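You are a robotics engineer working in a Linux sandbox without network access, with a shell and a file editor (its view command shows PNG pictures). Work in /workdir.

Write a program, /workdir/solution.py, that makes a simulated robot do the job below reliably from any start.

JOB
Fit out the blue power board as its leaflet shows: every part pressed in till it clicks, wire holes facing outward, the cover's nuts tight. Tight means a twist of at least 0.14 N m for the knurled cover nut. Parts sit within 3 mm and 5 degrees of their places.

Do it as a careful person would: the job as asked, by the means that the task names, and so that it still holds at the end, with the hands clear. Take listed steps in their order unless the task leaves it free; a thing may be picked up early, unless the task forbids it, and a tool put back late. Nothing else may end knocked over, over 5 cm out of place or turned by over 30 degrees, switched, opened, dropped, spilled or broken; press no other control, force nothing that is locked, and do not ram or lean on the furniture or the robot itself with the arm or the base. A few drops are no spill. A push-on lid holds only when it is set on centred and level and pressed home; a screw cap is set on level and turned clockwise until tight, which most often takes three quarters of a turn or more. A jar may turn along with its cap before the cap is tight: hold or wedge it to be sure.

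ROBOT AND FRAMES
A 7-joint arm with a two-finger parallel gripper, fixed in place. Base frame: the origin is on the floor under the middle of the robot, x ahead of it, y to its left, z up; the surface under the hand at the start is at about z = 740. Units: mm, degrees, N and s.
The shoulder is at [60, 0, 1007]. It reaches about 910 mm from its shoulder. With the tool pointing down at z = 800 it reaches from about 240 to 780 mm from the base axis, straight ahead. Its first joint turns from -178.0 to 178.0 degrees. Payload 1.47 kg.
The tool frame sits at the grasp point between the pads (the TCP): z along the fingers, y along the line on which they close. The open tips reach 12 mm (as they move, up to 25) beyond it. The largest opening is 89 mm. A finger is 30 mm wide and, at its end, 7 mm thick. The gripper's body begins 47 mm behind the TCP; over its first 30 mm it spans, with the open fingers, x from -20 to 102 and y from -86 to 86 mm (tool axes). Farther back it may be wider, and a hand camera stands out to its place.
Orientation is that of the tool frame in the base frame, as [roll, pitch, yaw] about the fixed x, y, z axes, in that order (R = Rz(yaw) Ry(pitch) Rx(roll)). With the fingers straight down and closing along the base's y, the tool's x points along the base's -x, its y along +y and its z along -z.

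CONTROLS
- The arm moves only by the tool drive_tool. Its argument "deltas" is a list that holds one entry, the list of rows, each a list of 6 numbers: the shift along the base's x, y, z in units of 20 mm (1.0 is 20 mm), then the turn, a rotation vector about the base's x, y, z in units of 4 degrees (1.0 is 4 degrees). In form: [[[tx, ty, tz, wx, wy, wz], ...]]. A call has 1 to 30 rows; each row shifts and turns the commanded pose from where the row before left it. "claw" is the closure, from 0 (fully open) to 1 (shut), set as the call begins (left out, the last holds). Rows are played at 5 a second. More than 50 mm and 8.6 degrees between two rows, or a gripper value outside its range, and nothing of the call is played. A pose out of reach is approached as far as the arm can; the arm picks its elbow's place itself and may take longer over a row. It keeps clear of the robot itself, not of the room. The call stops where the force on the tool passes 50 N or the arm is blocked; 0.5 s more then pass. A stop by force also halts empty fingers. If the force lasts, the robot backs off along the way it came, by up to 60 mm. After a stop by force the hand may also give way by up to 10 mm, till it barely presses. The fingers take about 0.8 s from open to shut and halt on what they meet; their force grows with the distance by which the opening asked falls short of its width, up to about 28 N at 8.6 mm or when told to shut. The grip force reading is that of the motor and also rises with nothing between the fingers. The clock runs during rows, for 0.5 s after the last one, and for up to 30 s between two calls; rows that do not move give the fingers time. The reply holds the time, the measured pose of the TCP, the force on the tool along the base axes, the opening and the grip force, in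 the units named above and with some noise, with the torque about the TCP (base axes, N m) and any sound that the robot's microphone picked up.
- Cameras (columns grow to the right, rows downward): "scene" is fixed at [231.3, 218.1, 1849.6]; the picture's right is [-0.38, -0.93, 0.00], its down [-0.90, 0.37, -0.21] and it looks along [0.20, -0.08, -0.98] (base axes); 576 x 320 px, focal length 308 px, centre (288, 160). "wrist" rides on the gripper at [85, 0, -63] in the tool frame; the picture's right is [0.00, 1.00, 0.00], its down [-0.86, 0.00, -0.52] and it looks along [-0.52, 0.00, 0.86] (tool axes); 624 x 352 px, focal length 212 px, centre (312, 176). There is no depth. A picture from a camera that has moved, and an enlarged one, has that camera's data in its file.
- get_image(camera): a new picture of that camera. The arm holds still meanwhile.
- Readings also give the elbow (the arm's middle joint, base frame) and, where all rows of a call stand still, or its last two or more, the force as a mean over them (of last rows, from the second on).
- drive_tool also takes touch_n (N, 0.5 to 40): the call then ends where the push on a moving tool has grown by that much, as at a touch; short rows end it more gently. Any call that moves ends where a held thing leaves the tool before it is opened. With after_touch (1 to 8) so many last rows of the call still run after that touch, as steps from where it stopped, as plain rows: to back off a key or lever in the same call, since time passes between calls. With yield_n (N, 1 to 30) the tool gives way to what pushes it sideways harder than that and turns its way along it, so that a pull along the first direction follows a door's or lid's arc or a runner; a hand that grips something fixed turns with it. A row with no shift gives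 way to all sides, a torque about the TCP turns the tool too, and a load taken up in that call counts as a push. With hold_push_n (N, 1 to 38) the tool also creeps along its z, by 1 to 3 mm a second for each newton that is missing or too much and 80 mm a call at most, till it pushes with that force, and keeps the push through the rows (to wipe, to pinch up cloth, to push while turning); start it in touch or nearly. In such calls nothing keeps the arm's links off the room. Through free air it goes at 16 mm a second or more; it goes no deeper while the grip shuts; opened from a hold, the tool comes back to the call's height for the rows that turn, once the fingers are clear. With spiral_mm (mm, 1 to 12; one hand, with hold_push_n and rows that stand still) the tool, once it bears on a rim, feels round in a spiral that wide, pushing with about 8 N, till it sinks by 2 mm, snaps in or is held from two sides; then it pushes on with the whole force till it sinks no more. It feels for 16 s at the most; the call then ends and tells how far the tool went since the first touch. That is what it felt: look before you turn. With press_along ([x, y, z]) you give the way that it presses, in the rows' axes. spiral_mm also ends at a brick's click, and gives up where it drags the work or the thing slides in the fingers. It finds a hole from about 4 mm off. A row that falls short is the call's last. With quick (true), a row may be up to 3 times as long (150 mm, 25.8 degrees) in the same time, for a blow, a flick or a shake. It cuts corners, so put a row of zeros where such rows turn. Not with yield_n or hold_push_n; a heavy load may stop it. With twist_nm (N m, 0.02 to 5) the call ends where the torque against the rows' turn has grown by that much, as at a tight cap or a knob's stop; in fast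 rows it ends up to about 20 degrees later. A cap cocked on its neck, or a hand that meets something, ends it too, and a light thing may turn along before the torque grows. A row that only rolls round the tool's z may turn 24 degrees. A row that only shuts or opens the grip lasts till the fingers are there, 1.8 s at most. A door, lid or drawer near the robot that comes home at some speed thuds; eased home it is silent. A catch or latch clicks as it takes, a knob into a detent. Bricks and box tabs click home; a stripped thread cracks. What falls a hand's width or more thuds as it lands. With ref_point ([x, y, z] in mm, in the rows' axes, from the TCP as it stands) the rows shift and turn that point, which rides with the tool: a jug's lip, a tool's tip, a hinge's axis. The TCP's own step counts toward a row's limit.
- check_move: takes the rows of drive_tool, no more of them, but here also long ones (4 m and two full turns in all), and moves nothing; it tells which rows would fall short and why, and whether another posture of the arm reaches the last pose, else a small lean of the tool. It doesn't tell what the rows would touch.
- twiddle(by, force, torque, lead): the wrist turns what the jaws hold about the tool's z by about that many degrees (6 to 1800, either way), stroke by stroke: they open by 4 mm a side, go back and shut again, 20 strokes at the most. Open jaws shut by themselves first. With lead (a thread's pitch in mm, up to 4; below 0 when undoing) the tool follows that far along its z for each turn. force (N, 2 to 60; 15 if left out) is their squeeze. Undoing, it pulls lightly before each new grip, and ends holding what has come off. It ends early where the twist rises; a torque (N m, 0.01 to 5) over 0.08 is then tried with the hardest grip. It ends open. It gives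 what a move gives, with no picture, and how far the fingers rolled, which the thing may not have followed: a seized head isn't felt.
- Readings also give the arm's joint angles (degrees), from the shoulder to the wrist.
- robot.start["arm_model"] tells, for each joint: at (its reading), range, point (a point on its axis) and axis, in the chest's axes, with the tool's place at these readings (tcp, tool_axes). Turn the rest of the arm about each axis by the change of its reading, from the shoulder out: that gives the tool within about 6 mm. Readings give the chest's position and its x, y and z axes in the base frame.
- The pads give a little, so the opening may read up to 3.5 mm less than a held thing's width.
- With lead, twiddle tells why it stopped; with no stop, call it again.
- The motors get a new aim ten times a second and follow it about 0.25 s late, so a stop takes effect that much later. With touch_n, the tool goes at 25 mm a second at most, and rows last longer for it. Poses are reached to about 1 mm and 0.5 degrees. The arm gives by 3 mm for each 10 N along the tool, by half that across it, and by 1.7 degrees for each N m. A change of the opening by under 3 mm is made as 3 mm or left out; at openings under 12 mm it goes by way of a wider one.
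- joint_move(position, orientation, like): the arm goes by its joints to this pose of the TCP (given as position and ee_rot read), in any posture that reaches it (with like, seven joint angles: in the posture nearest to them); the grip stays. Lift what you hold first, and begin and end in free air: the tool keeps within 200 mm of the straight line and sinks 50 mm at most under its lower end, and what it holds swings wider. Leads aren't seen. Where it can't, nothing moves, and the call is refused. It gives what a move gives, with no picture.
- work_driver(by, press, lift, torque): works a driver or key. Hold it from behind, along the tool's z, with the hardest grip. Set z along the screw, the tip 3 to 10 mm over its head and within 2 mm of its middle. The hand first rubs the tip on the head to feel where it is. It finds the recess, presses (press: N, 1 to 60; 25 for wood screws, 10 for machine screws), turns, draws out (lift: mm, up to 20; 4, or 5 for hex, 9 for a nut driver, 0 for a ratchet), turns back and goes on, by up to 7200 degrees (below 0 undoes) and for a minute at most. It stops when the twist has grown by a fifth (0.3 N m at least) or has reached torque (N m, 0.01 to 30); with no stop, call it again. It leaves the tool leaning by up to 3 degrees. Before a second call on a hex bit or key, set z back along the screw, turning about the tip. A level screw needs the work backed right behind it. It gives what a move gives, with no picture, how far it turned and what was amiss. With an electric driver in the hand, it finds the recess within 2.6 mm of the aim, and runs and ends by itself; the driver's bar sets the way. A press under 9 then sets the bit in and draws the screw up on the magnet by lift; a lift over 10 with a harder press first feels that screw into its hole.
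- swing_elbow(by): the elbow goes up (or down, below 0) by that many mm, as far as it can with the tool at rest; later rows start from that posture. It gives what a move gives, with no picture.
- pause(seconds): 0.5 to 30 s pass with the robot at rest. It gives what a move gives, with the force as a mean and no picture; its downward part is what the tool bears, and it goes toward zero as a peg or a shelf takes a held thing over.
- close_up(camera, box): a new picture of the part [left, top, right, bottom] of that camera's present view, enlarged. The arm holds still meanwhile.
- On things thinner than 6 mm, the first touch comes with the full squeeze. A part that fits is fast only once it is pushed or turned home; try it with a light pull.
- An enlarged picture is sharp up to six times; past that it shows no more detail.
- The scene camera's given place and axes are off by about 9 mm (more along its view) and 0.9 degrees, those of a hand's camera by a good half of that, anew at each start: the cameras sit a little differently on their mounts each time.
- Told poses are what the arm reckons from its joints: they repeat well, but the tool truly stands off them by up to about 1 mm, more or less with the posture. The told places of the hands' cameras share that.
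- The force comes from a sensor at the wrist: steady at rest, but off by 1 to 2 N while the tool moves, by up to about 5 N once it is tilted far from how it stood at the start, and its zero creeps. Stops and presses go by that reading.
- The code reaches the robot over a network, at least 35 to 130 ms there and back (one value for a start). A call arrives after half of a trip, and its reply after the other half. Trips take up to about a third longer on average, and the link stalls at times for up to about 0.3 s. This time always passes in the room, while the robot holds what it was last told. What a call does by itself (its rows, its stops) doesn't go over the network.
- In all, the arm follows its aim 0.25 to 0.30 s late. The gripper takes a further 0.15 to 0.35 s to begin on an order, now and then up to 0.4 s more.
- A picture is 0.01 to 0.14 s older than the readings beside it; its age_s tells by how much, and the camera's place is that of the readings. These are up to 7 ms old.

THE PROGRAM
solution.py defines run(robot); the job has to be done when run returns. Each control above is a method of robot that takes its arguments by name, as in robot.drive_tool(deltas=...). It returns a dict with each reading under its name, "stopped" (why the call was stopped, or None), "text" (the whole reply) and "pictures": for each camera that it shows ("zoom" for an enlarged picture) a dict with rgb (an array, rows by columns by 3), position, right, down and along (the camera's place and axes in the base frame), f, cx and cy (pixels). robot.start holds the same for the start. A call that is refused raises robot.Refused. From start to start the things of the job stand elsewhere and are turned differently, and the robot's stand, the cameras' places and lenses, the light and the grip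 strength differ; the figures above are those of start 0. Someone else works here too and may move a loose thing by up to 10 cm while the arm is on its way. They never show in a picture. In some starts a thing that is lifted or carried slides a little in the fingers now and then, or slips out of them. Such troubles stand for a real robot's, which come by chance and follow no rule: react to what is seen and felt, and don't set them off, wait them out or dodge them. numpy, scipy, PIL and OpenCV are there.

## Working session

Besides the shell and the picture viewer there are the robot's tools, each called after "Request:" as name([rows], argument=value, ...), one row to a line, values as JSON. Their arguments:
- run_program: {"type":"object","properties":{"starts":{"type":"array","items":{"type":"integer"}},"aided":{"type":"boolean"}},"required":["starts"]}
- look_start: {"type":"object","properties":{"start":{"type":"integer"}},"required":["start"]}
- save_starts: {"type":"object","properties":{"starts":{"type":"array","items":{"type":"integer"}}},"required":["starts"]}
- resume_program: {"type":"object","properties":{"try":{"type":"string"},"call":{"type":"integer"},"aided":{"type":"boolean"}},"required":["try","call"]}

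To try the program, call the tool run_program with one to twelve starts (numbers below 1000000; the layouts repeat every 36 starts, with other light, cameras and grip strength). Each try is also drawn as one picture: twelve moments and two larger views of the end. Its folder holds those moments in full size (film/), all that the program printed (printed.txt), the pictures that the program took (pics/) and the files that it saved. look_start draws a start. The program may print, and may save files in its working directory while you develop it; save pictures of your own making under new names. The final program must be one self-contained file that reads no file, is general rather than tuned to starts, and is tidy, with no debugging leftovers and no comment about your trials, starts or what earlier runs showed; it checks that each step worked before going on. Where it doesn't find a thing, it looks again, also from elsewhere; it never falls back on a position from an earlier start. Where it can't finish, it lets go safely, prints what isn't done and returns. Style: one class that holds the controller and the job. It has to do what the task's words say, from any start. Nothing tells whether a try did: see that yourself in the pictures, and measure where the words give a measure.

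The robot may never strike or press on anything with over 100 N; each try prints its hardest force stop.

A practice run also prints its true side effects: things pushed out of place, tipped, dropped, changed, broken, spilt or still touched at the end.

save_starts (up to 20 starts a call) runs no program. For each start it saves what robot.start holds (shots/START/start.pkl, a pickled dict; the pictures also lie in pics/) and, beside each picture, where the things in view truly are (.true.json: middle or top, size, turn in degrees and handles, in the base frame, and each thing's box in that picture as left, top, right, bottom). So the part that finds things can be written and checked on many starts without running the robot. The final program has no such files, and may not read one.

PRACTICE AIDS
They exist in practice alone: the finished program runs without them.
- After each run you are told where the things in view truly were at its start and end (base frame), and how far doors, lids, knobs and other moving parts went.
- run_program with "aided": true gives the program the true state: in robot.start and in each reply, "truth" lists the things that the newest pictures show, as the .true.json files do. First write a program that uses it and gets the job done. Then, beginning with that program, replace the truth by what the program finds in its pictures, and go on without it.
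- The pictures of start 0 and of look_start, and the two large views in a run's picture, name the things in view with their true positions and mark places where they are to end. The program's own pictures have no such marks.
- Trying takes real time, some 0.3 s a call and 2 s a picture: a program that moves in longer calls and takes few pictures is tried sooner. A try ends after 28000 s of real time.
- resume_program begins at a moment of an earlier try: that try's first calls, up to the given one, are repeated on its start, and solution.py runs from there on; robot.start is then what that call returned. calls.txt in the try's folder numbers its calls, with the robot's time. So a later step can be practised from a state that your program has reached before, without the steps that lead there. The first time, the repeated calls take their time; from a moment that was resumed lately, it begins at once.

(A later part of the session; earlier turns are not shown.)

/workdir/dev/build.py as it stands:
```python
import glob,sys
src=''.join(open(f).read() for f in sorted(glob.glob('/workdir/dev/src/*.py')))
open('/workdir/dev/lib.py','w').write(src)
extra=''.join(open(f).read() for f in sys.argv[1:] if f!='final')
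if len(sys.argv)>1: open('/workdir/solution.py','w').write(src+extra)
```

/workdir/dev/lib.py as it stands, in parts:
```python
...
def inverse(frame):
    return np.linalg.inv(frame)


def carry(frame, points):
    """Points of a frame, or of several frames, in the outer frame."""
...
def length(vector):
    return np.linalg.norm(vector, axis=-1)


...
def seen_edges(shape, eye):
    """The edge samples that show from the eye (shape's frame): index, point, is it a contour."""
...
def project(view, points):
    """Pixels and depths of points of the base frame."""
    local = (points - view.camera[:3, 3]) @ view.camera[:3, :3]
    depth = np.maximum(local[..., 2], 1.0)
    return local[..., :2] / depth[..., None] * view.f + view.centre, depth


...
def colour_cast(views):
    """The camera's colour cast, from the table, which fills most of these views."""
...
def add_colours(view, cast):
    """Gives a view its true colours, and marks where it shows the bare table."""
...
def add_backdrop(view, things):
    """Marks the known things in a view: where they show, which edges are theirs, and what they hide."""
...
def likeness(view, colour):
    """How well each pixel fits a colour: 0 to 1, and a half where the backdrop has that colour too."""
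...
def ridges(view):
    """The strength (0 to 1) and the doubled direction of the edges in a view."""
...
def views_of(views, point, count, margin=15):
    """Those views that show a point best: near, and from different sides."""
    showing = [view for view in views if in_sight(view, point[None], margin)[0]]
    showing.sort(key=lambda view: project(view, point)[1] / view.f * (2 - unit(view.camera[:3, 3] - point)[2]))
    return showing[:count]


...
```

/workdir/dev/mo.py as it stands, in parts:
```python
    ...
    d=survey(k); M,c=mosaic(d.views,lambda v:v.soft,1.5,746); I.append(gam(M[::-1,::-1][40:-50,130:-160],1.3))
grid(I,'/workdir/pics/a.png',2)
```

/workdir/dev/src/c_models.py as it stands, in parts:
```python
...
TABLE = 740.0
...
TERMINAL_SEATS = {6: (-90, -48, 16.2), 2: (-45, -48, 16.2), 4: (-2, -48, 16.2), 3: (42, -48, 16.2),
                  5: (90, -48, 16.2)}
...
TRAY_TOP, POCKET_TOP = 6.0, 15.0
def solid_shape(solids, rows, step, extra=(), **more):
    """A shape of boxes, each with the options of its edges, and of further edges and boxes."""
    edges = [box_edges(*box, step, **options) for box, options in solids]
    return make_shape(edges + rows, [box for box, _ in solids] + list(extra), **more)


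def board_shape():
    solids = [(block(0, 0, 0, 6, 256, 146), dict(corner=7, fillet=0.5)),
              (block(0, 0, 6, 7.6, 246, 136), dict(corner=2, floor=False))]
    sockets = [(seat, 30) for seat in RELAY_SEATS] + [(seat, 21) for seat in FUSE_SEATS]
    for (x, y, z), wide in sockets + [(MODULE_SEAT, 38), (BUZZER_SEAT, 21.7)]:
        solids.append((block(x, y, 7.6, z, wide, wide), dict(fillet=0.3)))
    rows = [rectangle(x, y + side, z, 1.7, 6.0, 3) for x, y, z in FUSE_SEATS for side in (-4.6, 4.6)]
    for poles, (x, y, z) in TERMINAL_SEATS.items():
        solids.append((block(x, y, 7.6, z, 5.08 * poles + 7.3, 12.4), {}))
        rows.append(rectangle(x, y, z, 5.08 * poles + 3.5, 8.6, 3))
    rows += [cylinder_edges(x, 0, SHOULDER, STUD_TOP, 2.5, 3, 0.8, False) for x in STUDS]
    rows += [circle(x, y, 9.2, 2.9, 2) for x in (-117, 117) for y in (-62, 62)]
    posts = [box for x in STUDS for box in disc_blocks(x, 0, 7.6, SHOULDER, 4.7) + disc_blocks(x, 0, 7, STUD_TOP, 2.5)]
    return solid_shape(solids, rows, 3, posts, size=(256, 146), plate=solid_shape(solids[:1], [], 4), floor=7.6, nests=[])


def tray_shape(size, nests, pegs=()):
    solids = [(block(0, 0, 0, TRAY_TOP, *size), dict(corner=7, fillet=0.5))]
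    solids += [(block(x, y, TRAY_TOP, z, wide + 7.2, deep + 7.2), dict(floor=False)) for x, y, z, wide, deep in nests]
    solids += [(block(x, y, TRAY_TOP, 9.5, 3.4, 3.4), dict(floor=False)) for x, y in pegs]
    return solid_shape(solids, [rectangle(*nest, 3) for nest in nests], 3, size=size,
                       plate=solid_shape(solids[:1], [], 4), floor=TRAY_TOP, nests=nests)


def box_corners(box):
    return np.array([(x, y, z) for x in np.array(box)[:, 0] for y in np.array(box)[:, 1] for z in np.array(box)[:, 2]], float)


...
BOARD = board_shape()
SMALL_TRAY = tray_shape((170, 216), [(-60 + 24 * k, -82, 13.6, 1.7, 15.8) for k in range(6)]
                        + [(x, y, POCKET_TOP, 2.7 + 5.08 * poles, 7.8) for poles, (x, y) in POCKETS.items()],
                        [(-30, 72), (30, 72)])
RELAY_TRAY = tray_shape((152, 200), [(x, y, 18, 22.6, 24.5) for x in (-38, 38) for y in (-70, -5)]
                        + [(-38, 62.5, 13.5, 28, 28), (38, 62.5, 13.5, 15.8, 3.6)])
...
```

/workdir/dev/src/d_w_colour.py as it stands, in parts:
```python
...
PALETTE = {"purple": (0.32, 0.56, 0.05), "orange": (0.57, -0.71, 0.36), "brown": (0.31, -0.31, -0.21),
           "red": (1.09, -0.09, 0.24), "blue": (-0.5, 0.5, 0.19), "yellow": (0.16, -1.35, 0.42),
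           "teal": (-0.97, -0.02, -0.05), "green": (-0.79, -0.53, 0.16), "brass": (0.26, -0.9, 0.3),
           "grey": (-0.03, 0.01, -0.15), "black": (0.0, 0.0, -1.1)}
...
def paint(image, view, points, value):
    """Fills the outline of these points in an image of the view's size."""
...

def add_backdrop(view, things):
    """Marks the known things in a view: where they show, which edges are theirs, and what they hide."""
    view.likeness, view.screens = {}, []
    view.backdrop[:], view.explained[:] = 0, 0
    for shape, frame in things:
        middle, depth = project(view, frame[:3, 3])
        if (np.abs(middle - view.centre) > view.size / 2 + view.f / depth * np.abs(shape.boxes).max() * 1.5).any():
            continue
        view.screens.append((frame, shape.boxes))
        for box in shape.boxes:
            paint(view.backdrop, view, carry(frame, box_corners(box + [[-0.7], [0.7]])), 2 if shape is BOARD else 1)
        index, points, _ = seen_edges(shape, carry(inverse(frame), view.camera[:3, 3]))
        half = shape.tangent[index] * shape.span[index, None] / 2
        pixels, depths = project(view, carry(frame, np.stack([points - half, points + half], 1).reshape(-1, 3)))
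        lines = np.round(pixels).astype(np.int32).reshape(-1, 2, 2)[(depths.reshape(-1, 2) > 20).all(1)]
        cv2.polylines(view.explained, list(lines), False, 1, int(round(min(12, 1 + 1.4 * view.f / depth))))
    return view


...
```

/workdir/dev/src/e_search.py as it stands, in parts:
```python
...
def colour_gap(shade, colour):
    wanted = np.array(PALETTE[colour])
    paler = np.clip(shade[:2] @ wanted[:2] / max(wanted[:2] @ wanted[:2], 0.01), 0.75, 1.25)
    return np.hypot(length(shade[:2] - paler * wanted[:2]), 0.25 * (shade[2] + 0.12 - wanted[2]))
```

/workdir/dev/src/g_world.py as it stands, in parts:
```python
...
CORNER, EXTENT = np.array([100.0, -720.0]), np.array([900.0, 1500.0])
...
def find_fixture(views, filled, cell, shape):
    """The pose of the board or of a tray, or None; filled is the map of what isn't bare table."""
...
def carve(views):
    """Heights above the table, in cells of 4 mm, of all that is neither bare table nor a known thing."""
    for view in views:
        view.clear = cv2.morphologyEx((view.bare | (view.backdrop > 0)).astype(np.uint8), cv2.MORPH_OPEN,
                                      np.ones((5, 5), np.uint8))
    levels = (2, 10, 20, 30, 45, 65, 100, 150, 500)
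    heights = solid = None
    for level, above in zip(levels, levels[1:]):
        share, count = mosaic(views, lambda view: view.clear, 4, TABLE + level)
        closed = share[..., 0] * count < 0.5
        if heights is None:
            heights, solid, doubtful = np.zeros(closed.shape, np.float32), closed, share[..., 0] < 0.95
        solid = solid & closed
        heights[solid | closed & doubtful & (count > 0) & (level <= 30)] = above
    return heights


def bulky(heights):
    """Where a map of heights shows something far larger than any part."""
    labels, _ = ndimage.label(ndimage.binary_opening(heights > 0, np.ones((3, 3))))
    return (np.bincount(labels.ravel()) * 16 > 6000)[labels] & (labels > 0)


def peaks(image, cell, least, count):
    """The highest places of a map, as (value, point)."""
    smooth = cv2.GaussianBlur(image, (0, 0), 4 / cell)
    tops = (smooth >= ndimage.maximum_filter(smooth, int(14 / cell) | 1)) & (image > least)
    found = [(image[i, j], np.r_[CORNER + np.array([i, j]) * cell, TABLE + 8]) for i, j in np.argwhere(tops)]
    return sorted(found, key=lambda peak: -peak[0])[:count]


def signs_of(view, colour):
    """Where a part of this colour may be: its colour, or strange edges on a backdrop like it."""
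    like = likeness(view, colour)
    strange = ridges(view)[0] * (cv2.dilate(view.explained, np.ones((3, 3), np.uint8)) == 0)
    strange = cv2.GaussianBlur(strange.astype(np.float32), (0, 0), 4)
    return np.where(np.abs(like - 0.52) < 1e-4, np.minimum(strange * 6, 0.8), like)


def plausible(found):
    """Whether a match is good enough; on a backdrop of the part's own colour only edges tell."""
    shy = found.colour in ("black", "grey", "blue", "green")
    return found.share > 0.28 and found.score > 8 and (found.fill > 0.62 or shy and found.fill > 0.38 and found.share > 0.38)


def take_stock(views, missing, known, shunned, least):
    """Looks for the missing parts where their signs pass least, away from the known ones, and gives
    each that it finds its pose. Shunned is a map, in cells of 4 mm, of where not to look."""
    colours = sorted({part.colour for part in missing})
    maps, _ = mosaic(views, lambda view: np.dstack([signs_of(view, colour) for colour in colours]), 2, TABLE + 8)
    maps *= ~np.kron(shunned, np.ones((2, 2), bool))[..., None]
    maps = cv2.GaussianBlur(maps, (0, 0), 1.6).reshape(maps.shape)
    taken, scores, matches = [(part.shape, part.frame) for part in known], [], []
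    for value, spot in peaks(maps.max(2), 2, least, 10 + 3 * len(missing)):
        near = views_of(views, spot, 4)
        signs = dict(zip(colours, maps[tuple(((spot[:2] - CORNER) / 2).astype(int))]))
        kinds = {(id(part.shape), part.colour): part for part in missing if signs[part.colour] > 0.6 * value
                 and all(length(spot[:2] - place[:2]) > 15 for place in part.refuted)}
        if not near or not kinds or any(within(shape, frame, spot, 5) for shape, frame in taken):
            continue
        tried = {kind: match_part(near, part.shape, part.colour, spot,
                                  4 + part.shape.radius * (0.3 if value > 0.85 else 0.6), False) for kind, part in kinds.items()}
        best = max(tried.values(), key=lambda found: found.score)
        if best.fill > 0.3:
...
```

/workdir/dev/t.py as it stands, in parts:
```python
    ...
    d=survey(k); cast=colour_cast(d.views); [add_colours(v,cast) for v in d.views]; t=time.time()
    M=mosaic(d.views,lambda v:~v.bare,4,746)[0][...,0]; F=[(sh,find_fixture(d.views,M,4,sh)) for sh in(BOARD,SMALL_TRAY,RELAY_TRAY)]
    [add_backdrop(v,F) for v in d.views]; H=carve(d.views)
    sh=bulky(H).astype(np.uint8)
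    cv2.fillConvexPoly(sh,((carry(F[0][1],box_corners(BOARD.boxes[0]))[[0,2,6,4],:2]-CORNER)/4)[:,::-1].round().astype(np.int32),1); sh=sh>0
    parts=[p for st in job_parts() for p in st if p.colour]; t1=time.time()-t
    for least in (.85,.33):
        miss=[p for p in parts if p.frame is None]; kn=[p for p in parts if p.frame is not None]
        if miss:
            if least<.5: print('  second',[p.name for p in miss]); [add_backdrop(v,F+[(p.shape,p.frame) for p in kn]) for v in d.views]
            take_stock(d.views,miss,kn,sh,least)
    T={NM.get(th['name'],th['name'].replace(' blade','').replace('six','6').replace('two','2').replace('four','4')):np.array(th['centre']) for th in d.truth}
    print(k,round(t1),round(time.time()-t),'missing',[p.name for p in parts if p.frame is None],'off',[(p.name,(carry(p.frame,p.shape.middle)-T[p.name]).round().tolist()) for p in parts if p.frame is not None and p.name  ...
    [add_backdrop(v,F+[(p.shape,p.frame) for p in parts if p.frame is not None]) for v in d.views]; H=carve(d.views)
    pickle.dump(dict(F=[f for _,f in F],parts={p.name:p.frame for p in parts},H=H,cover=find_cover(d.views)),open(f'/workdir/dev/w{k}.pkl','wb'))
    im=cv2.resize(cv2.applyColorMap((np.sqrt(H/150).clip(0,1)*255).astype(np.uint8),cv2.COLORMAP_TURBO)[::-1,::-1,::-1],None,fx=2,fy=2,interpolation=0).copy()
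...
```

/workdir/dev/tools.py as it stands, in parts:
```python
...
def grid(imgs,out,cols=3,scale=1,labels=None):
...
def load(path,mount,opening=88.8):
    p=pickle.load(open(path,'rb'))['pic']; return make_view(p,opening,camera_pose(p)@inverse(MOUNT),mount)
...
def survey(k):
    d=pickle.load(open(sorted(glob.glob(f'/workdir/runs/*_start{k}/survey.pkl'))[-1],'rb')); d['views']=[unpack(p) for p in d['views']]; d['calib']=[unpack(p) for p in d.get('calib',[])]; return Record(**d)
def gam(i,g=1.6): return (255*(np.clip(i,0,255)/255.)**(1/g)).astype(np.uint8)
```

```bash
cd /workdir/dev; export OMP_NUM_THREADS=1 OPENBLAS_NUM_THREADS=1; (python3 t.py v 14 0 3 5 > o1.txt 2>&1 &  python3 t.py v 12 20 24 31 > o2.txt 2>&1; wait); cat o1.txt o2.txt | awk '/second/{p=1} /missing/{p=0; print} (p || / no /) {print}' | cut -c1-110 | head -120; python3 - <<'E'
from tools import *
for k,n in ((14,'buzz'),(0,'red'),(3,'purple'),(5,'orange'),(12,'red'),(12,'yellow b'),(20,'buzz'),(24,'blue b')):
    d=pickle.load(open(f'/workdir/runs/016_start{k}/survey.pkl','rb')); print(k,[(t['name'],t['centre']) for t in d['truth'] if n in t['name']])
E
```

```text
  second ['blue fuse', 'black relay', 'buzzer']
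   no [578. 340. 748.] 0.8 black 16.0 -2.0 0.24 0.52
   yes [554. 310. 748.] 0.78 black 27.0 34.0 0.46 0.43 [ 0.01 -0.02 -1.15] [33]
   no [534. 356. 748.] 0.78 black 27.0 8.0 0.23 0.5
   yes [ 700. -140.  748.] 0.78 blue 14.0 62.0 0.4 0.77 [-0.45  0.47  0.09] [61]
   no [488. 336. 748.] 0.78 black 27.0 3.0 0.28 0.52
   no [644. 300. 748.] 0.78 black 16.0 1.0 0.29 0.52
   no [ 600. -174.  748.] 0.77 black 16.0 -1.0 0.26 0.52
   no [646. 374. 748.] 0.77 black 16.0 2.0 0.33 0.52
   no [514. 358. 748.] 0.76 black 16.0 4.0 0.33 0.52
   no [482. 380. 748.] 0.76 black 16.0 -9.0 0.14 0.52
   no [602. 368. 748.] 0.76 black 16.0 -0.0 0.26 0.52
   no [502. 262. 748.] 0.75 black 27.0 1.0 0.32 0.52
   no [578. 312. 748.] 0.74 black 16.0 -3.0 0.22 0.52
14 4 50 missing ['buzzer'] off [('yellow fuse', [-4.0, 5.0, 1.0])]
  second ['red fuse', 'yellow fuse']
   yes [ 470. -218.  748.] 0.61 yellow 14.0 48.0 0.58 0.64 [ 0.11 -0.59 -0.05] [6]
0 4 34 missing ['red fuse'] off []
   no [528.  20. 748.] 0.92 purple 14.0 71.0 0.27 0.83
  second ['purple fuse', 'orange fuse', 'right nut']
   no [528.  20. 748.] 0.92 purple 14.0 71.0 0.27 0.83
   yes [ 698. -178.  748.] 0.8 orange 14.0 54.0 0.4 0.7 [ 0.53 -0.53  0.29] [50]
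   yes [ 324. -196.  748.] 0.76 brass 13.0 81.0 0.69 0.63 [ 0.12 -0.59  0.16] [69]
3 4 35 missing ['purple fuse'] off [('red fuse', [6.0, -0.0, -4.0])]
  second ['orange fuse', 'right nut']
   yes [ 398. -164.  748.] 0.78 brass 13.0 167.0 0.84 0.88 [ 0.15 -0.7   0.14] [161]
   no [ 278. -212.  748.] 0.6 orange 14.0 49.0 0.5 0.51
5 5 35 missing ['orange fuse'] off [('yellow relay', [9.0, 7.0, -2.0])]
  second ['red fuse', 'yellow fuse', 'black relay']
   no [660. 462. 748.] 0.79 black 27.0 4.0 0.3 0.52
   no [514. 440. 748.] 0.79 black 27.0 35.0 0.29 0.49
   yes [498. 440. 748.] 0.79 black 27.0 126.0 0.57 0.5 [-0.01 -0.01 -1.1 ] [125]
   no [566. 442. 748.] 0.78 black 27.0 2.0 0.3 0.52
   no [568. 366. 748.] 0.78 black 27.0 5.0 0.34 0.52
   no [630. 438. 748.] 0.78 black 27.0 9.0 0.3 0.52
   no [500. 366. 748.] 0.78 black 27.0 6.0 0.3 0.51
   no [524. 464. 748.] 0.78 black 27.0 4.0 0.28 0.52
   no [526. 388. 748.] 0.77 black 27.0 21.0 0.21 0.5
12 5 43 missing ['red fuse', 'yellow fuse'] off []
  second ['black relay', 'buzzer']
   no [500. 290. 748.] 0.79 black 16.0 5.0 0.3 0.52
   no [656. 270. 748.] 0.78 black 16.0 5.0 0.32 0.52
   no [654. 286. 748.] 0.78 black 16.0 3.0 0.29 0.52
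   no [646. 194. 748.] 0.78 black 16.0 1.0 0.31 0.52
   no [516. 290. 748.] 0.78 black 16.0 7.0 0.32 0.52
   no [628. 244. 748.] 0.77 black 27.0 7.0 0.28 0.52
   yes [500. 246. 748.] 0.77 black 27.0 31.0 0.48 0.52 [-0.02 -0.01 -1.05] [30]
   no [540. 268. 748.] 0.77 black 16.0 -2.0 0.19 0.52
   no [516. 214. 748.] 0.77 black 27.0 -2.0 0.22 0.52
   no [498. 214. 748.] 0.77 black 27.0 -1.0 0.23 0.52
   no [552. 244. 748.] 0.77 black 27.0 -2.0 0.25 0.52
   no [526. 268. 748.] 0.77 black 27.0 38.0 0.51 0.52
20 5 50 missing ['buzzer'] off []
   no [ 748. -152.  748.] 0.96 blue 14.0 49.0 0.22 0.78
  second ['blue fuse', 'yellow fuse', 'buzzer']
   no [ 748. -152.  748.] 0.96 blue 14.0 49.0 0.22 0.78
   yes [422. 242. 748.] 0.8 black 16.0 141.0 0.75 0.75 [ 0.    0.   -1.04] [137]
   yes [420. -72. 748.] 0.77 yellow 14.0 58.0 0.46 0.67 [ 0.15 -0.98  0.32] [56]
   no [706. 434. 748.] 0.77 black 16.0 5.0 0.34 0.52
   no [550. 392. 748.] 0.77 black 16.0 -5.0 0.21 0.52
   no [686. 436. 748.] 0.76 black 16.0 6.0 0.32 0.52
   no [698. 342. 748.] 0.76 black 16.0 -2.0 0.25 0.52
   no [618. 392. 748.] 0.76 black 16.0 -6.0 0.28 0.52
   no [680. 390. 748.] 0.75 black 16.0 5.0 0.33 0.52
   no [576. 414. 748.] 0.75 black 16.0 4.0 0.33 0.52
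   no [612. -50. 748.] 0.75 black 16.0 5.0 0.33 0.52
24 4 40 missing ['blue fuse'] off [('grey relay', [7.0, 10.0, -0.0])]
  second ['orange fuse', 'left nut', 'right nut', 'buzzer']
   yes [506.  -6. 748.] 0.85 black 16.0 160.0 0.79 0.8 [-0.02  0.   -0.87] [146]
   yes [ 424. -478.  748.] 0.81 orange 14.0 96.0 0.5 0.77 [ 0.43 -0.61  0.21] [93]
   no [658. 162. 748.] 0.78 black 16.0 6.0 0.33 0.52
   no [646.  94. 748.] 0.77 black 16.0 5.0 0.32 0.52
   no [524.  84. 748.] 0.76 black 16.0 3.0 0.37 0.52
   yes [ 378. -404.  748.] 0.76 brass 13.0 109.0 0.8 0.72 [ 0.08 -0.66  0.29] [93, 93]
   no [548. 164. 748.] 0.75 black 16.0 -1.0 0.21 0.52
   no [636. 184. 748.] 0.75 black 16.0 8.0 0.33 0.52
   no [634. 140. 748.] 0.75 black 16.0 7.0 0.33 0.52
   no [588.  86. 748.] 0.74 black 16.0 6.0 0.37 0.52
   no [518. 182. 748.] 0.74 black 16.0 -0.0 0.26 0.52
   no [ 504. -310.  748.] 0.74 black 16.0 -4.0 0.23 0.52
   no [520. 104. 748.] 0.74 black 16.0 -0.0 0.26 0.52
   no [566. 182. 748.] 0.74 black 16.0 5.0 0.35 0.52
   no [500. 182. 748.] 0.74 black 16.0 2.0 0.3 0.52
31 5 45 missing ['right nut'] off []
14 [('round alarm buzzer', [401.0, 301.0, 751.0])]
0 [('red blade fuse', [595.0, -173.0, 756.0])]
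3 [('purple blade fuse', [532.0, 22.0, 742.0])]
5 [('orange blade fuse', [274.0, -214.0, 742.0])]
12 [('red blade fuse', [596.0, -102.0, 754.0])]
12 [('yellow blade fuse', [764.0, 52.0, 742.0])]
20 [('round alarm buzzer', [404.0, 326.0, 751.0])]
24 [('blue blade fuse', [748.0, -157.0, 746.0])]
```

```bash
cd /workdir/dev; cat > cr.py <<'E'
from tools import *
I=[]
for k,c,col in ((0,(595,-173,756),'red'),(0,(470,-218,748),'yellow'),(3,(532,22,742),'purple'),(5,(274,-214,742),'orange'),(12,(596,-102,754),'red'),(12,(764,52,742),'yellow'),(24,(748,-157,746),'blue'),(14,(401,301,751),'black')):
    d=survey(k); cast=colour_cast(d.views); c=np.array(c,float); row=[]
    for v in views_of(d.views,c,4):
        add_colours(v,cast); p=project(v,c)[0]; f=lambda im:cv2.resize(cv2.getRectSubPix(im,(60,60),tuple(p.tolist())),None,fx=1.5,fy=1.5)
        row+=[f(v.rgb),f((likeness(v,col)*255).astype(np.uint8))[...,None].repeat(3,2)]
    while len(row)<8: row.append(0*row[0])
    I.append(np.hstack(row))
grid(I,'/workdir/pics/a.png',2)
E
python3 cr.py
```

```text
(no output)
```

View /workdir/pics/a.png

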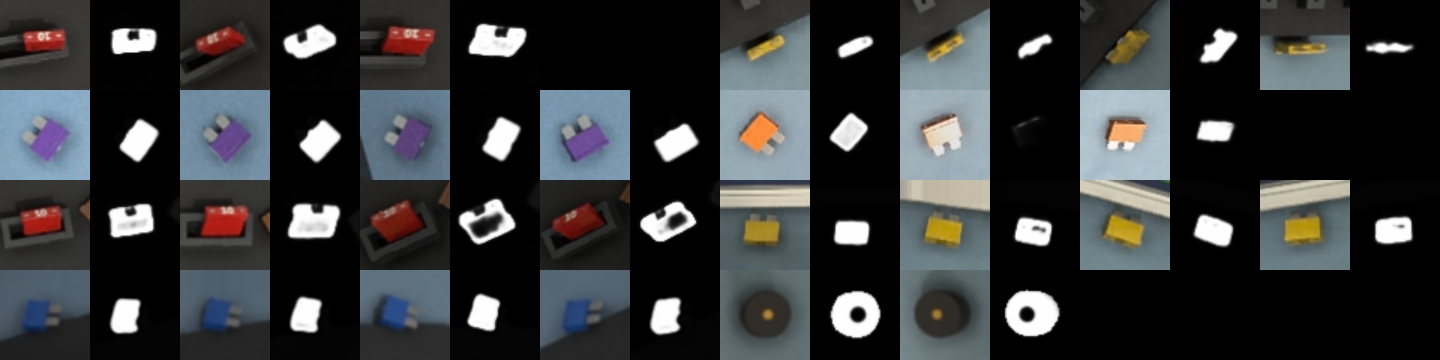

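```bash
cd /workdir/dev; cat > cr.py <<'E'
from tools import *
I=[]
for k in (20,14):
    d=survey(k); cast=colour_cast(d.views); w=pickle.load(open(f'w{k}.pkl','rb')); F=list(zip((BOARD,SMALL_TRAY,RELAY_TRAY),w['F']))
    v=views_of(d.views,w['F'][2][:3,3]+Z*25,1)[0]; add_colours(v,cast); add_backdrop(v,F); p=project(v,w['F'][2][:3,3])[0]
    f=lambda im:cv2.resize(cv2.getRectSubPix(im,(240,300),tuple(p.tolist())),None,fx=1.45,fy=1.45)
    st=ridges(v)[0]*(cv2.dilate(v.explained,np.ones((3,3),np.uint8))==0)
    I+=[f(gam(v.rgb,2.2)),f(np.dstack([st*255,v.explained*90,st*255]).astype(np.uint8))]
grid(I,'/workdir/pics/a.png',4)
E
python3 cr.py
```

```text
(no output)
```

View /workdir/pics/a.png

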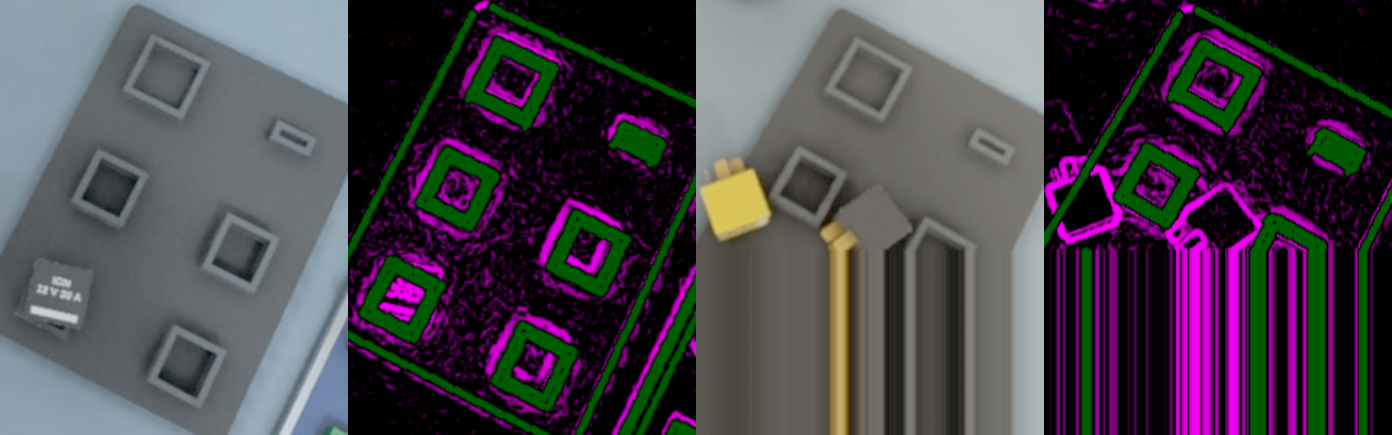

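```bash
cd /workdir/dev; python3 - <<'E'
s=open('src/d_w_colour.py').read()
a=s.index('def add_backdrop')
s=s[:a]+'''def tone_of(colour):
    """A number for each colour that shows against the others; all greys are one."""
    return list(PALETTE).index("black" if colour in ("grey", None) else colour) + 1


def add_backdrop(view, things):
    """Marks the known things in a view: where they show, which edges are theirs, and what they hide."""
    view.likeness, view.screens = {}, []
    view.backdrop[:], view.explained[:] = 0, 0
    for thing in things:
        shape, frame = thing.shape, thing.frame
        middle, depth = project(view, frame[:3, 3])
        if (np.abs(middle - view.centre) > view.size / 2 + view.f / depth * np.abs(shape.boxes).max() * 1.5).any():
            continue
        view.screens.append((frame, shape.boxes))
        for k, box in enumerate(shape.boxes):
            paint(view.backdrop, view, carry(frame, box_corners(box + [[-0.7], [0.7]])),
                  tone_of(shape.colours.get(k) if shape is BOARD else thing.colour))
        index, points, _ = seen_edges(shape, carry(inverse(frame), view.camera[:3, 3]))
        half = shape.tangent[index] * shape.span[index, None] / 2
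        pixels, depths = project(view, carry(frame, np.stack([points - half, points + half], 1).reshape(-1, 3)))
        lines = np.round(pixels).astype(np.int32).reshape(-1, 2, 2)[(depths.reshape(-1, 2) > 20).all(1)]
        cv2.polylines(view.explained, list(lines), False, 1, int(round(min(12, 1 + 1.4 * view.f / depth))))
    return view


def likeness(view, colour):
    """How well each pixel fits a colour: 0 to 1, and a half where the backdrop has that colour too."""
    if colour not in view.likeness:
        wanted = np.array(PALETTE[colour][:2], np.float32)
        strength = length(wanted)
        if strength > 0.1:
            nearest = np.clip(view.chroma @ wanted / strength ** 2, 0.5, 1.35 if strength < 0.6 else 1.8)
            width = 0.08 + 0.1 * strength * np.maximum(nearest, 1)
            like = 1 / (1 + (length(view.chroma - nearest[..., None] * wanted) / width) ** 4)
            like *= np.clip(length(view.tinge) / 0.12 - 0.8, 0, 1)
        else:
            like = 1 / (1 + (length(view.chroma) / 0.16) ** 4) * ~view.bare
        masked = view.backdrop == tone_of(colour)
        view.likeness[colour] = np.where(masked, np.minimum(like, 0.52), like).astype(np.float32)
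    return view.likeness[colour]


'''
open('src/d_w_colour.py','w').write(s)
s=open('src/c_models.py').read()
s=s.replace('''    return solid_shape(solids, rows, 3, posts, size=(256, 146), plate=solid_shape(solids[:1], [], 4), floor=7.6, nests=[])''',
'''    colours = {1: "blue", **{len(solids) - 1 - k: "green" for k in range(len(TERMINAL_SEATS))}}
    return solid_shape(solids, rows, 3, posts, size=(256, 146), plate=solid_shape(solids[:1], [], 4), nests=[],
                       colours=colours)''').replace("floor=TRAY_TOP, nests=nests","nests=nests")
open('src/c_models.py','w').write(s)
s=open('src/g_world.py').read()
a=s.index('def signs_of'); b=s.index('def plausible')
s=s[:a]+'''def signs_of(view, colour):
    """Where a part of this colour may be. On a backdrop like it, its sharp edges and bright marks tell."""
    masked = view.backdrop == tone_of(colour)
    if not masked.any():
        return likeness(view, colour)
    strange = cv2.erode(masked.astype(np.uint8), np.ones((9, 9), np.uint8)) > 0
    bright = strange & (view.colour[..., 0] > 2 * np.median(view.colour[masked][:, 0]) + 10)
    sharp = strange & (ridges(view)[0] > 0.6) & (cv2.dilate(view.explained, np.ones((5, 5), np.uint8)) == 0)
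    marks = cv2.GaussianBlur((sharp + 3.0 * bright).astype(np.float32), (0, 0), 6)
    return np.where(masked, 0.75 * marks / (marks + 0.08), likeness(view, colour))


'''+s[b:]
s=s.replace("ndimage.binary_opening(heights > 0, np.ones((3, 3)))","ndimage.binary_opening(heights > 45, np.ones((3, 3)))")
s=s.replace("near = views_of(views, spot, 4)\n        signs","near = views_of(views, spot + Z * 14, 4)\n        signs")
s=s.replace('''    shy = found.colour in ("black", "grey", "blue", "green")
    return found.share > 0.28 and found.score > 8 and (found.fill > 0.62 or shy and found.fill > 0.38 and found.share > 0.38)''',
'''    return found.score > 25 and (found.fill > 0.62 and found.share > 0.2 or found.fill > 0.38 and found.share > 0.38)''')
s=s.replace("        view.clear = cv2.morphologyEx((view.bare | (view.backdrop > 0)).astype(np.uint8), cv2.MORPH_OPEN,\n                                      np.ones((5, 5), np.uint8))",
"        known = (view.backdrop > 0) & ((view.backdrop != tone_of(None)) | (length(view.chroma) < 0.45))\n        view.clear = cv2.morphologyEx((view.bare | known).astype(np.uint8), cv2.MORPH_OPEN, np.ones((5, 5), np.uint8))")
open('src/g_world.py','w').write(s)
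s=open('t.py').read()
s=s.replace("F=[(sh,find_fixture(d.views,M,4,sh)) for sh","F=[Record(shape=sh,colour=None,frame=find_fixture(d.views,M,4,sh)) for sh").replace("F[0][1]","F[0].frame").replace("F+[(p.shape,p.frame) for p in kn]","F+kn").replace("F+[(p.shape,p.frame) for p in parts","F+[p for p in parts").replace("[f for _,f in F]","[f.frame for f in F]")
open('t.py','w').write(s)
E
python3 build.py; export OMP_NUM_THREADS=1 OPENBLAS_NUM_THREADS=1; (python3 t.py q 14 0 3 4 5 11 > o1.txt 2>&1 &  python3 t.py q 12 20 24 27 28 31 > o2.txt 2>&1; wait); cat o1.txt o2.txt
```

```text
  second ['blue fuse', 'buzzer']
14 4 81 missing ['blue fuse'] off [('black relay', [169.0, -654.0, 5.0]), ('buzzer', [283.0, -671.0, -2.0]), ('module', [112.0, -345.0, 6.0])]
  second ['yellow fuse']
0 4 62 missing [] off []
  second ['orange fuse', 'right nut']
3 4 53 missing [] off [('red fuse', [6.0, -0.0, -4.0]), ('black relay', [291.0, -752.0, 4.0]), ('buzzer', [-284.0, 310.0, 8.0]), ('2 pole terminal', [74.0, 90.0, 3.0])]
  second ['buzzer']
4 5 63 missing [] off [('black relay', [215.0, -605.0, 2.0]), ('grey relay', [-206.0, -1033.0, 4.0]), ('buzzer', [66.0, -757.0, -4.0]), ('module', [112.0, -951.0, 3.0])]
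  second ['orange fuse', 'right nut']
5 4 60 missing [] off [('black relay', [-6.0, -690.0, -3.0])]
  second ['orange fuse', 'right nut']
11 4 57 missing [] off [('black relay', [-30.0, -692.0, -1.0]), ('buzzer', [212.0, -95.0, 11.0])]
  second ['red fuse']
12 5 75 missing [] off [('red fuse', [4.0, 2.0, 5.0]), ('black relay', [231.0, -638.0, 1.0]), ('module', [-2.0, -3.0, 7.0]), ('6 pole terminal', [-250.0, -230.0, 11.0])]
20 4 56 missing [] off [('black relay', [224.0, -692.0, -6.0]), ('buzzer', [376.0, -536.0, 0.0]), ('2 pole terminal', [218.0, 138.0, 0.0])]
  second ['yellow fuse']
24 4 58 missing [] off [('black relay', [136.0, -735.0, -4.0]), ('grey relay', [-200.0, -967.0, 4.0]), ('buzzer', [312.0, -559.0, 6.0])]
  second ['left nut']
27 4 53 missing [] off [('6 pole terminal', [-99.0, -295.0, 0.0]), ('2 pole terminal', [-41.0, -546.0, 0.0])]
28 5 47 missing [] off [('grey relay', [134.0, 203.0, -2.0]), ('module', [-156.0, -816.0, 9.0]), ('2 pole terminal', [-127.0, -428.0, 4.0])]
  second ['orange fuse', 'left nut', 'right nut']
31 5 48 missing [] off [('black relay', [-230.0, -600.0, 7.0]), ('buzzer', [230.0, 78.0, 7.0]), ('6 pole terminal', [-155.0, -518.0, 6.0])]
```

```bash
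cd /workdir/dev; sed -i 's/ndimage.binary_opening(heights > 45,/ndimage.binary_opening(heights > 0,/' src/g_world.py; python3 - <<'E'
s=open('t.py').read()
s=s.replace("    sh=bulky(H).astype(np.uint8)\n","    big=bulky(H); sh=0*big.astype(np.uint8)\n")
s=s.replace("for least in (.85,.33):","for least,shun in ((.85,sh|big),(.33,sh|big),(.33,ndimage.binary_erosion(big,iterations=5))):").replace("kn,sh,least","kn,shun,least")
open('t.py','w').write(s)
E
python3 build.py; export OMP_NUM_THREADS=1 OPENBLAS_NUM_THREADS=1; (python3 t.py q 14 0 3 4 5 11 > o1.txt 2>&1 &  python3 t.py q 12 20 24 27 28 31 > o2.txt 2>&1; wait); cat o1.txt o2.txt
```

```text
  second ['blue fuse', 'black relay', 'buzzer']
14 4 37 missing [] off [('black relay', [70.0, 364.0, 10.0])]
  second ['yellow fuse']
0 3 27 missing [] off []
  second ['orange fuse', 'right nut']
3 3 26 missing [] off [('red fuse', [6.0, -0.0, -4.0])]
  second ['black relay', 'buzzer']
4 3 28 missing [] off [('buzzer', [164.0, -246.0, 5.0]), ('module', [-6.0, 1.0, 4.0])]
  second ['orange fuse', 'right nut']
5 3 26 missing [] off []
  second ['orange fuse', 'right nut', 'buzzer']
11 3 25 missing [] off []
  second ['red fuse', 'yellow fuse', 'black relay']
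  second ['yellow fuse']
12 5 36 missing [] off [('red fuse', [4.0, 2.0, 5.0]), ('module', [-2.0, -3.0, 7.0])]
  second ['black relay', 'buzzer']
20 3 36 missing [] off []
  second ['yellow fuse', 'buzzer']
24 3 24 missing [] off [('black relay', [0.0, 6.0, -5.0]), ('grey relay', [7.0, 10.0, -0.0])]
  second ['right nut']
27 3 27 missing [] off []
  second ['grey relay']
28 3 26 missing [] off [('grey relay', [-93.0, 420.0, -3.0])]
  second ['orange fuse', 'left nut', 'right nut', 'buzzer']
31 3 27 missing [] off []
```

```bash
cd /workdir/dev; export OMP_NUM_THREADS=1 OPENBLAS_NUM_THREADS=1; (python3 t.py v 14 4 > o1.txt 2>&1 &  python3 t.py v 28 24 > o2.txt 2>&1; wait); cat o1.txt o2.txt | awk '/second/{p=1} /missing/{p=0; print} (p || /grey|black/) {print}' | cut -c1-110 | head -70
```

```text
   yes [796. 364. 748.] 1.0 grey 31.0 420.0 0.47 0.69 [-0.05  0.01 -0.18] [153, 327, 415]
   yes [478. 412. 748.] 1.0 black 27.0 411.0 0.59 0.91 [-0.04  0.01 -0.07] [161, 398]
  second ['blue fuse', 'black relay', 'buzzer']
   yes [ 700. -140.  748.] 0.82 blue 14.0 65.0 0.39 0.8 [-0.45  0.47  0.09] [65]
   yes [544. 334. 748.] 0.71 black 27.0 74.0 0.49 0.46 [ 0.01 -0.02 -1.11] [72]
   yes [618. 684. 748.] 0.67 black 27.0 406.0 0.24 0.98 [-0.03 -0.01  0.11] [118]
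   no [554. 684. 748.] 0.67 black 27.0 409.0 0.08 0.98
   no [372. 684. 748.] 0.66 black 27.0 452.0 0.09 0.99
   no [600. 684. 748.] 0.66 black 27.0 454.0 0.11 0.99
   no [348. 684. 748.] 0.65 black 27.0 375.0 0.08 0.95
   yes [402. 302. 748.] 0.64 black 16.0 134.0 0.7 0.75 [-0.   -0.01 -1.04] [131]
   yes [752. 182. 748.] 0.56 black 16.0 155.0 0.35 0.99 [-0.01 -0.04  0.44] [22]
14 2 28 missing [] off [('black relay', [70.0, 364.0, 10.0])]
14 2 28 missing [] off [('black relay', [70.0, 364.0, 10.0])]
   yes [794. 446. 748.] 1.0 black 27.0 316.0 0.53 0.81 [-0.04  0.02  0.01] [106, 296]
   yes [470. 322. 748.] 0.99 grey 31.0 504.0 0.48 0.77 [-0.04  0.01 -0.28] [502]
  second ['black relay', 'buzzer']
   yes [820. 298. 748.] 0.72 black 16.0 136.0 0.32 0.94 [ 0.   -0.05  0.39] [14, 22]
   yes [570. 386. 748.] 0.69 black 27.0 103.0 0.58 0.49 [-0.01  0.   -1.11] [101]
   yes [ 820. -424.  748.] 0.66 black 27.0 343.0 0.21 1.0 [ 0.01 -0.04  0.49] [44, 27]
   yes [820.  54. 748.] 0.66 black 16.0 81.0 0.23 0.82 [ 0.   -0.04  0.35] [14]
   yes [ 820. -394.  748.] 0.66 black 27.0 446.0 0.32 0.99 [ 0.01 -0.04  0.48] [58]
   yes [820. 106. 748.] 0.66 black 27.0 310.0 0.22 0.94 [ 0.01 -0.05  0.49] [39]
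   no [820. 160. 748.] 0.65 black 27.0 277.0 0.25 0.88
   yes [820. 232. 748.] 0.65 black 27.0 326.0 0.23 0.9 [ 0.   -0.05  0.45] [46, 28]
   yes [820. 198. 748.] 0.64 black 16.0 177.0 0.22 0.99 [ 0.01 -0.05  0.47] [21, 23]
4 3 27 missing [] off [('buzzer', [164.0, -246.0, 5.0]), ('module', [-6.0, 1.0, 4.0])]
   yes [664. 280. 748.] 1.0 grey 31.0 461.0 0.51 0.71 [-0.04  0.01 -0.19] [147, 311, 457]
   yes [518. 216. 748.] 0.99 black 16.0 131.0 0.56 0.82 [-0.02  0.01 -1.02] [126]
   yes [442. 204. 748.] 0.97 black 27.0 282.0 0.65 0.76 [ 0.   -0.01 -1.04] [275, 180]
  second ['grey relay']
   yes [518.  70. 748.] 0.73 grey 27.0 82.0 0.78 0.52 [-0.03  0.    0.21] [69]
   no [ 764. -222.  748.] 0.6 grey 27.0 -46.0 0.32 0.46
   yes [ 764. -174.  748.] 0.57 grey 27.0 263.0 0.33 0.91 [ 0.   -0.05  0.51] [165]
   yes [768.  48. 748.] 0.57 grey 27.0 183.0 0.27 0.85 [ 0.   -0.05  0.46] [121]
   yes [422. 484. 748.] 0.57 grey 27.0 322.0 0.27 1.0 [-0.02 -0.02  0.18] [277]
   no [660. 160. 748.] 0.56 grey 27.0 13.0 0.32 0.52
28 3 28 missing [] off [('grey relay', [-93.0, 420.0, -3.0])]
28 3 28 missing [] off [('grey relay', [-93.0, 420.0, -3.0])]
   yes [392. 306. 748.] 1.0 grey 31.0 708.0 0.61 0.88 [-0.02  0.   -0.08] [690]
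   yes [800. 468. 748.] 1.0 black 27.0 254.0 0.41 0.76 [-0.03  0.01 -0.1 ] [105, 248]
   yes [612. 476. 748.] 1.0 black 27.0 205.0 0.31 0.72 [-0.01  0.01 -1.26] [204, 99, 163]
  second ['yellow fuse', 'buzzer']
   yes [422. 242. 748.] 0.8 black 16.0 141.0 0.75 0.75 [ 0.    0.   -1.04] [137]
   yes [420. -72. 748.] 0.77 yellow 14.0 58.0 0.46 0.67 [ 0.15 -0.98  0.32] [56]
   no [600. 732. 748.] 0.64 black 16.0 233.0 0.18 1.0
   yes [796. 212. 748.] 0.62 black 16.0 115.0 0.32 0.96 [ 0.01 -0.05  0.45] [15]
   no [800.  24. 748.] 0.61 black 16.0 125.0 0.19 0.94
24 3 23 missing [] off [('black relay', [0.0, 6.0, -5.0]), ('grey relay', [7.0, 10.0, -0.0])]
24 3 23 missing [] off [('black relay', [0.0, 6.0, -5.0]), ('grey relay', [7.0, 10.0, -0.0])]
```

View /workdir/pics/h14.png

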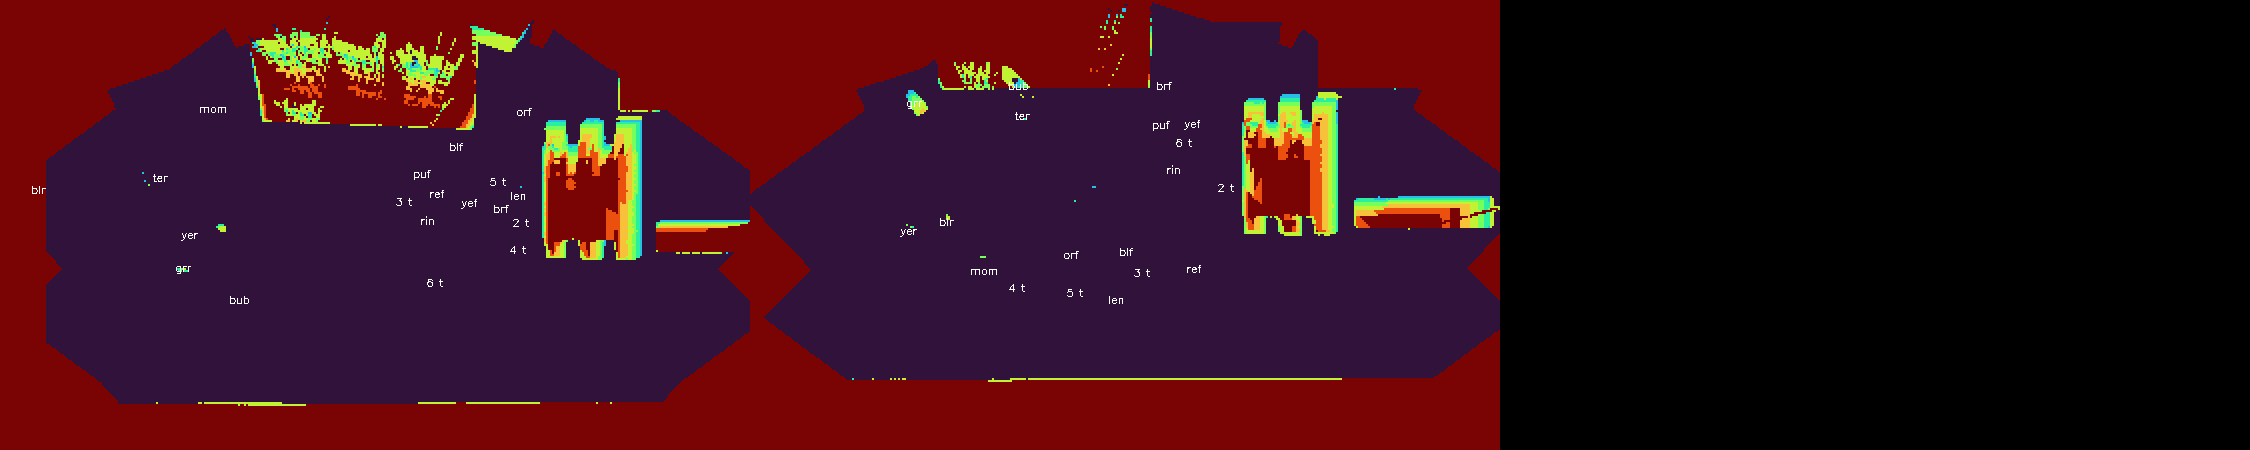

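```bash
cd /workdir/dev; python3 - <<'E'
s=open('src/g_world.py').read()
s=s.replace('''    maps *= ~np.kron(shunned, np.ones((2, 2), bool))[..., None]
''','')
s=s.replace('''    for value, spot in peaks(maps.max(2), 2, least, 10 + 3 * len(missing)):
''','''    for value, spot in peaks(maps.max(2), np.kron(shunned, np.ones((2, 2), bool)), least)[:10 + 3 * len(missing)]:
''')
a=s.index('def peaks'); b=s.index('def signs_of')
s=s[:a]+'''def peaks(image, shunned, least):
    """The highest places of a map with cells of 2 mm, as (value, point)."""
    smooth = cv2.GaussianBlur(image, (0, 0), 2)
    tops = (smooth >= ndimage.maximum_filter(smooth, 7)) & (image > least) & ~shunned
    found = [(image[i, j], np.r_[CORNER + np.array([i, j]) * 2, TABLE + 8]) for i, j in np.argwhere(tops)]
    return sorted(found, key=lambda peak: -peak[0])


'''+s[b:]
s=s.replace('''    return found.score > 25 and (found.fill > 0.62 and found.share > 0.2 or found.fill > 0.38 and found.share > 0.38)''',
'''    vivid = found.fill > 0.62 and tone_of(found.colour) != tone_of(None)
    return found.score > 25 and found.fill > 0.38 and found.share > (0.2 if vivid else 0.3 if 0.62 < found.fill < 0.9 else 0.38)''')
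open('src/g_world.py','w').write(s)
s=open('src/e_search.py').read()
s=s.replace("0.25 * (shade[2] + 0.12 - wanted[2]))","(0.25 if wanted[:2] @ wanted[:2] > 0.01 else 0.5) * (shade[2] + 0.06 - wanted[2]))")
open('src/e_search.py','w').write(s)
s=open('src/d_w_colour.py').read()
s=s.replace('''        masked = view.backdrop == tone_of(colour)
        view.l''','''        masked = (view.backdrop == tone_of(colour)) & ((colour != "grey") | (view.colour[..., 1] < 0.65 * view.light))
        view.l''')
open('src/d_w_colour.py','w').write(s)
E
python3 build.py; export OMP_NUM_THREADS=1 OPENBLAS_NUM_THREADS=1; (python3 t.py q 14 0 3 4 5 11 > o1.txt 2>&1 &  python3 t.py q 12 20 24 27 28 31 > o2.txt 2>&1; wait); cat o1.txt o2.txt | grep -v second
```

```text
14 3 36 missing [] off []
0 3 26 missing [] off []
3 3 25 missing [] off []
4 3 26 missing [] off [('module', [-6.0, 1.0, 4.0])]
5 2 26 missing [] off []
11 3 30 missing [] off []
12 3 30 missing [] off [('red fuse', [4.0, 2.0, 5.0]), ('module', [-2.0, -3.0, 7.0])]
20 3 35 missing [] off []
24 3 26 missing [] off [('black relay', [0.0, 6.0, -5.0]), ('grey relay', [7.0, 10.0, -0.0])]
27 3 25 missing [] off []
28 3 31 missing [] off []
31 3 30 missing [] off []
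```

```bash
cd /workdir; ls runs; grep -h "^shut" runs/00[7-9]*/printed.txt runs/01[0-4]*/printed.txt | cut -c1-120 | head -20; grep -l -i cover runs/*/printed.txt; ls runs/011*/ runs/012*/ | tr '\n' ' ' | cut -c1-900; python3 - <<'E'
import json,glob,collections
C=collections.Counter()
for f in sorted(glob.glob('shots/*/pics/*scene*.true.json')):
    d=json.load(open(f)); T=d if isinstance(d,list) else d.get('things',d)
    for t in T:
        if 'cover' in t['name']: C[str({k:v for k,v in t.items() if k not in('centre','box','turn','yaw')})[:200]]+=1; last=t
print(list(C.items())[:3],last)
E
```

```text
002_start1
004_start0
005_start0
006_start0
007_start0
008_start0
009_start0
010_start36
011_start36
012_start36
013_start0
013_start1
014_start0
015_start0
015_start3
016_start0
016_start11
016_start12
016_start14
016_start20
016_start24
016_start27
016_start28
016_start3
016_start31
016_start4
016_start5
shut 24.9 [546.4  86.4 869. ] F [-0.16  0.36 -0.21] w 0.0 22.9 | None []
shut 57.9 [367.1 362.6 774.2] F [0.33 0.32 0.1 ] w 40.0 27.8 | None []
shut 132.6 [ 596.5 -171.4  781.9] F [-1.4   0.35  0.61] w 5.2 26.0 | None []
shut 42.5 [366.4 362.6 774.1] F [-0.34  0.16 -0.03] w 40.0 27.3 | None []
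shut 123.0 [ 596.  -172.5  781.7] F [-1.7   0.56  1.32] w 5.6 26.4 | None []
shut 43.1 [367.1 362.1 774. ] F [0.09 0.04 0.04] w 40.0 27.5 | None []
shut 142.8 [ 596.7 -171.7  781.2] F [-1.61  0.41  0.25] w 5.0 26.2 | None []
shut 245.2 [327.7 176.6 773. ] F [-0.04  0.73  0.06] w 28.1 27.8 | None []
shut 43.6 [ 436.7 -301.6  768.8] F [-0.17  1.04 -0.22] w 19.1 27.9 | None []
shut 46.6 [ 437.  -301.7  768.8] F [-0.24  0.82 -0.32] w 19.1 28.0 | None []
shut 86.9 [ 598.5 -247.7  783. ] F [-1.78  0.2   2.4 ] w 5.8 26.6 | None []
shut 178.9 [327.6 175.6 773.1] F [-0.26  0.67  0.47] w 28.1 27.5 | None []
shut 216.7 [344.1 166.4 780.7] F [-0.01 -0.07  0.34] w 28.1 28.2 | None []
shut 302.9 [373.6 -54.8 768.6] F [0.37 0.51 1.27] w 29.2 28.0 | None []
shut 340.9 [380.9 -72.3 777.5] F [ 0.1  -0.31  0.36] w 29.2 27.8 | None []
shut 456.3 [438.3  58.9 767.6] F [-0.2  -0.07  0.22] w 20.5 27.5 | None []
shut 664.8 [ 420.9 -210.9  768.3] F [-0.66  0.01  0.11] w 22.0 27.5 | None []
runs/004_start0/printed.txt
runs/006_start0/printed.txt
runs/012_start36/printed.txt
runs/011_start36/: calls.txt film film.png pics printed.txt solution.py x01_fing.pkl x01_fing.png x02_fing.pkl x02_fing.png x03_fing.pkl x03_fing.png x04_board.pkl x04_board.png x05_find.pkl x05_find.png x06_hand.pkl x06_hand.png  runs/012_start36/: calls.txt film film.png pics printed.txt solution.py x01_fing.pkl x01_fing.png x02_fing.pkl x02_fing.png x03_fing.pkl x03_fing.png x04_board.pkl x04_board.png x05_find.pkl x05_find.png x06_hand.pkl x06_hand.png x07_hand.pkl x07_hand.png x08_find.pkl x08_find.png x09_hand.pkl x09_hand.png x10_hover.pkl x10_hover.png x11_seated.pkl x11_seated.png x12_find.pkl x12_find.png x13_find.pkl x13_find.png x14_hand.pkl x14_hand.png x15_hand.pkl x15_hand.png x16_find.pkl x16_find.png x17_hand.pkl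 x17_hand.png x18_hover.pkl x18_hover.png x19_seated.pkl x19_seated.png x20_find.pkl x20_find.png x21_find.pkl x21_find.png x22_hand.pkl x22_hand.png x23_hand.pk
[("{'name': 'clear fuse cover', 'size': [194.0, 34.0, 15.0], 'tilt': 0, 'foot_top_z': [740.0, 755.0]}", 36)] {'name': 'clear fuse cover', 'centre': [670.0, 80.0, 747.0], 'size': [194.0, 34.0, 15.0], 'yaw': -89.0, 'tilt': 0, 'foot_top_z': [740.0, 755.0], 'box': [270, 139, 318, 182]}
```

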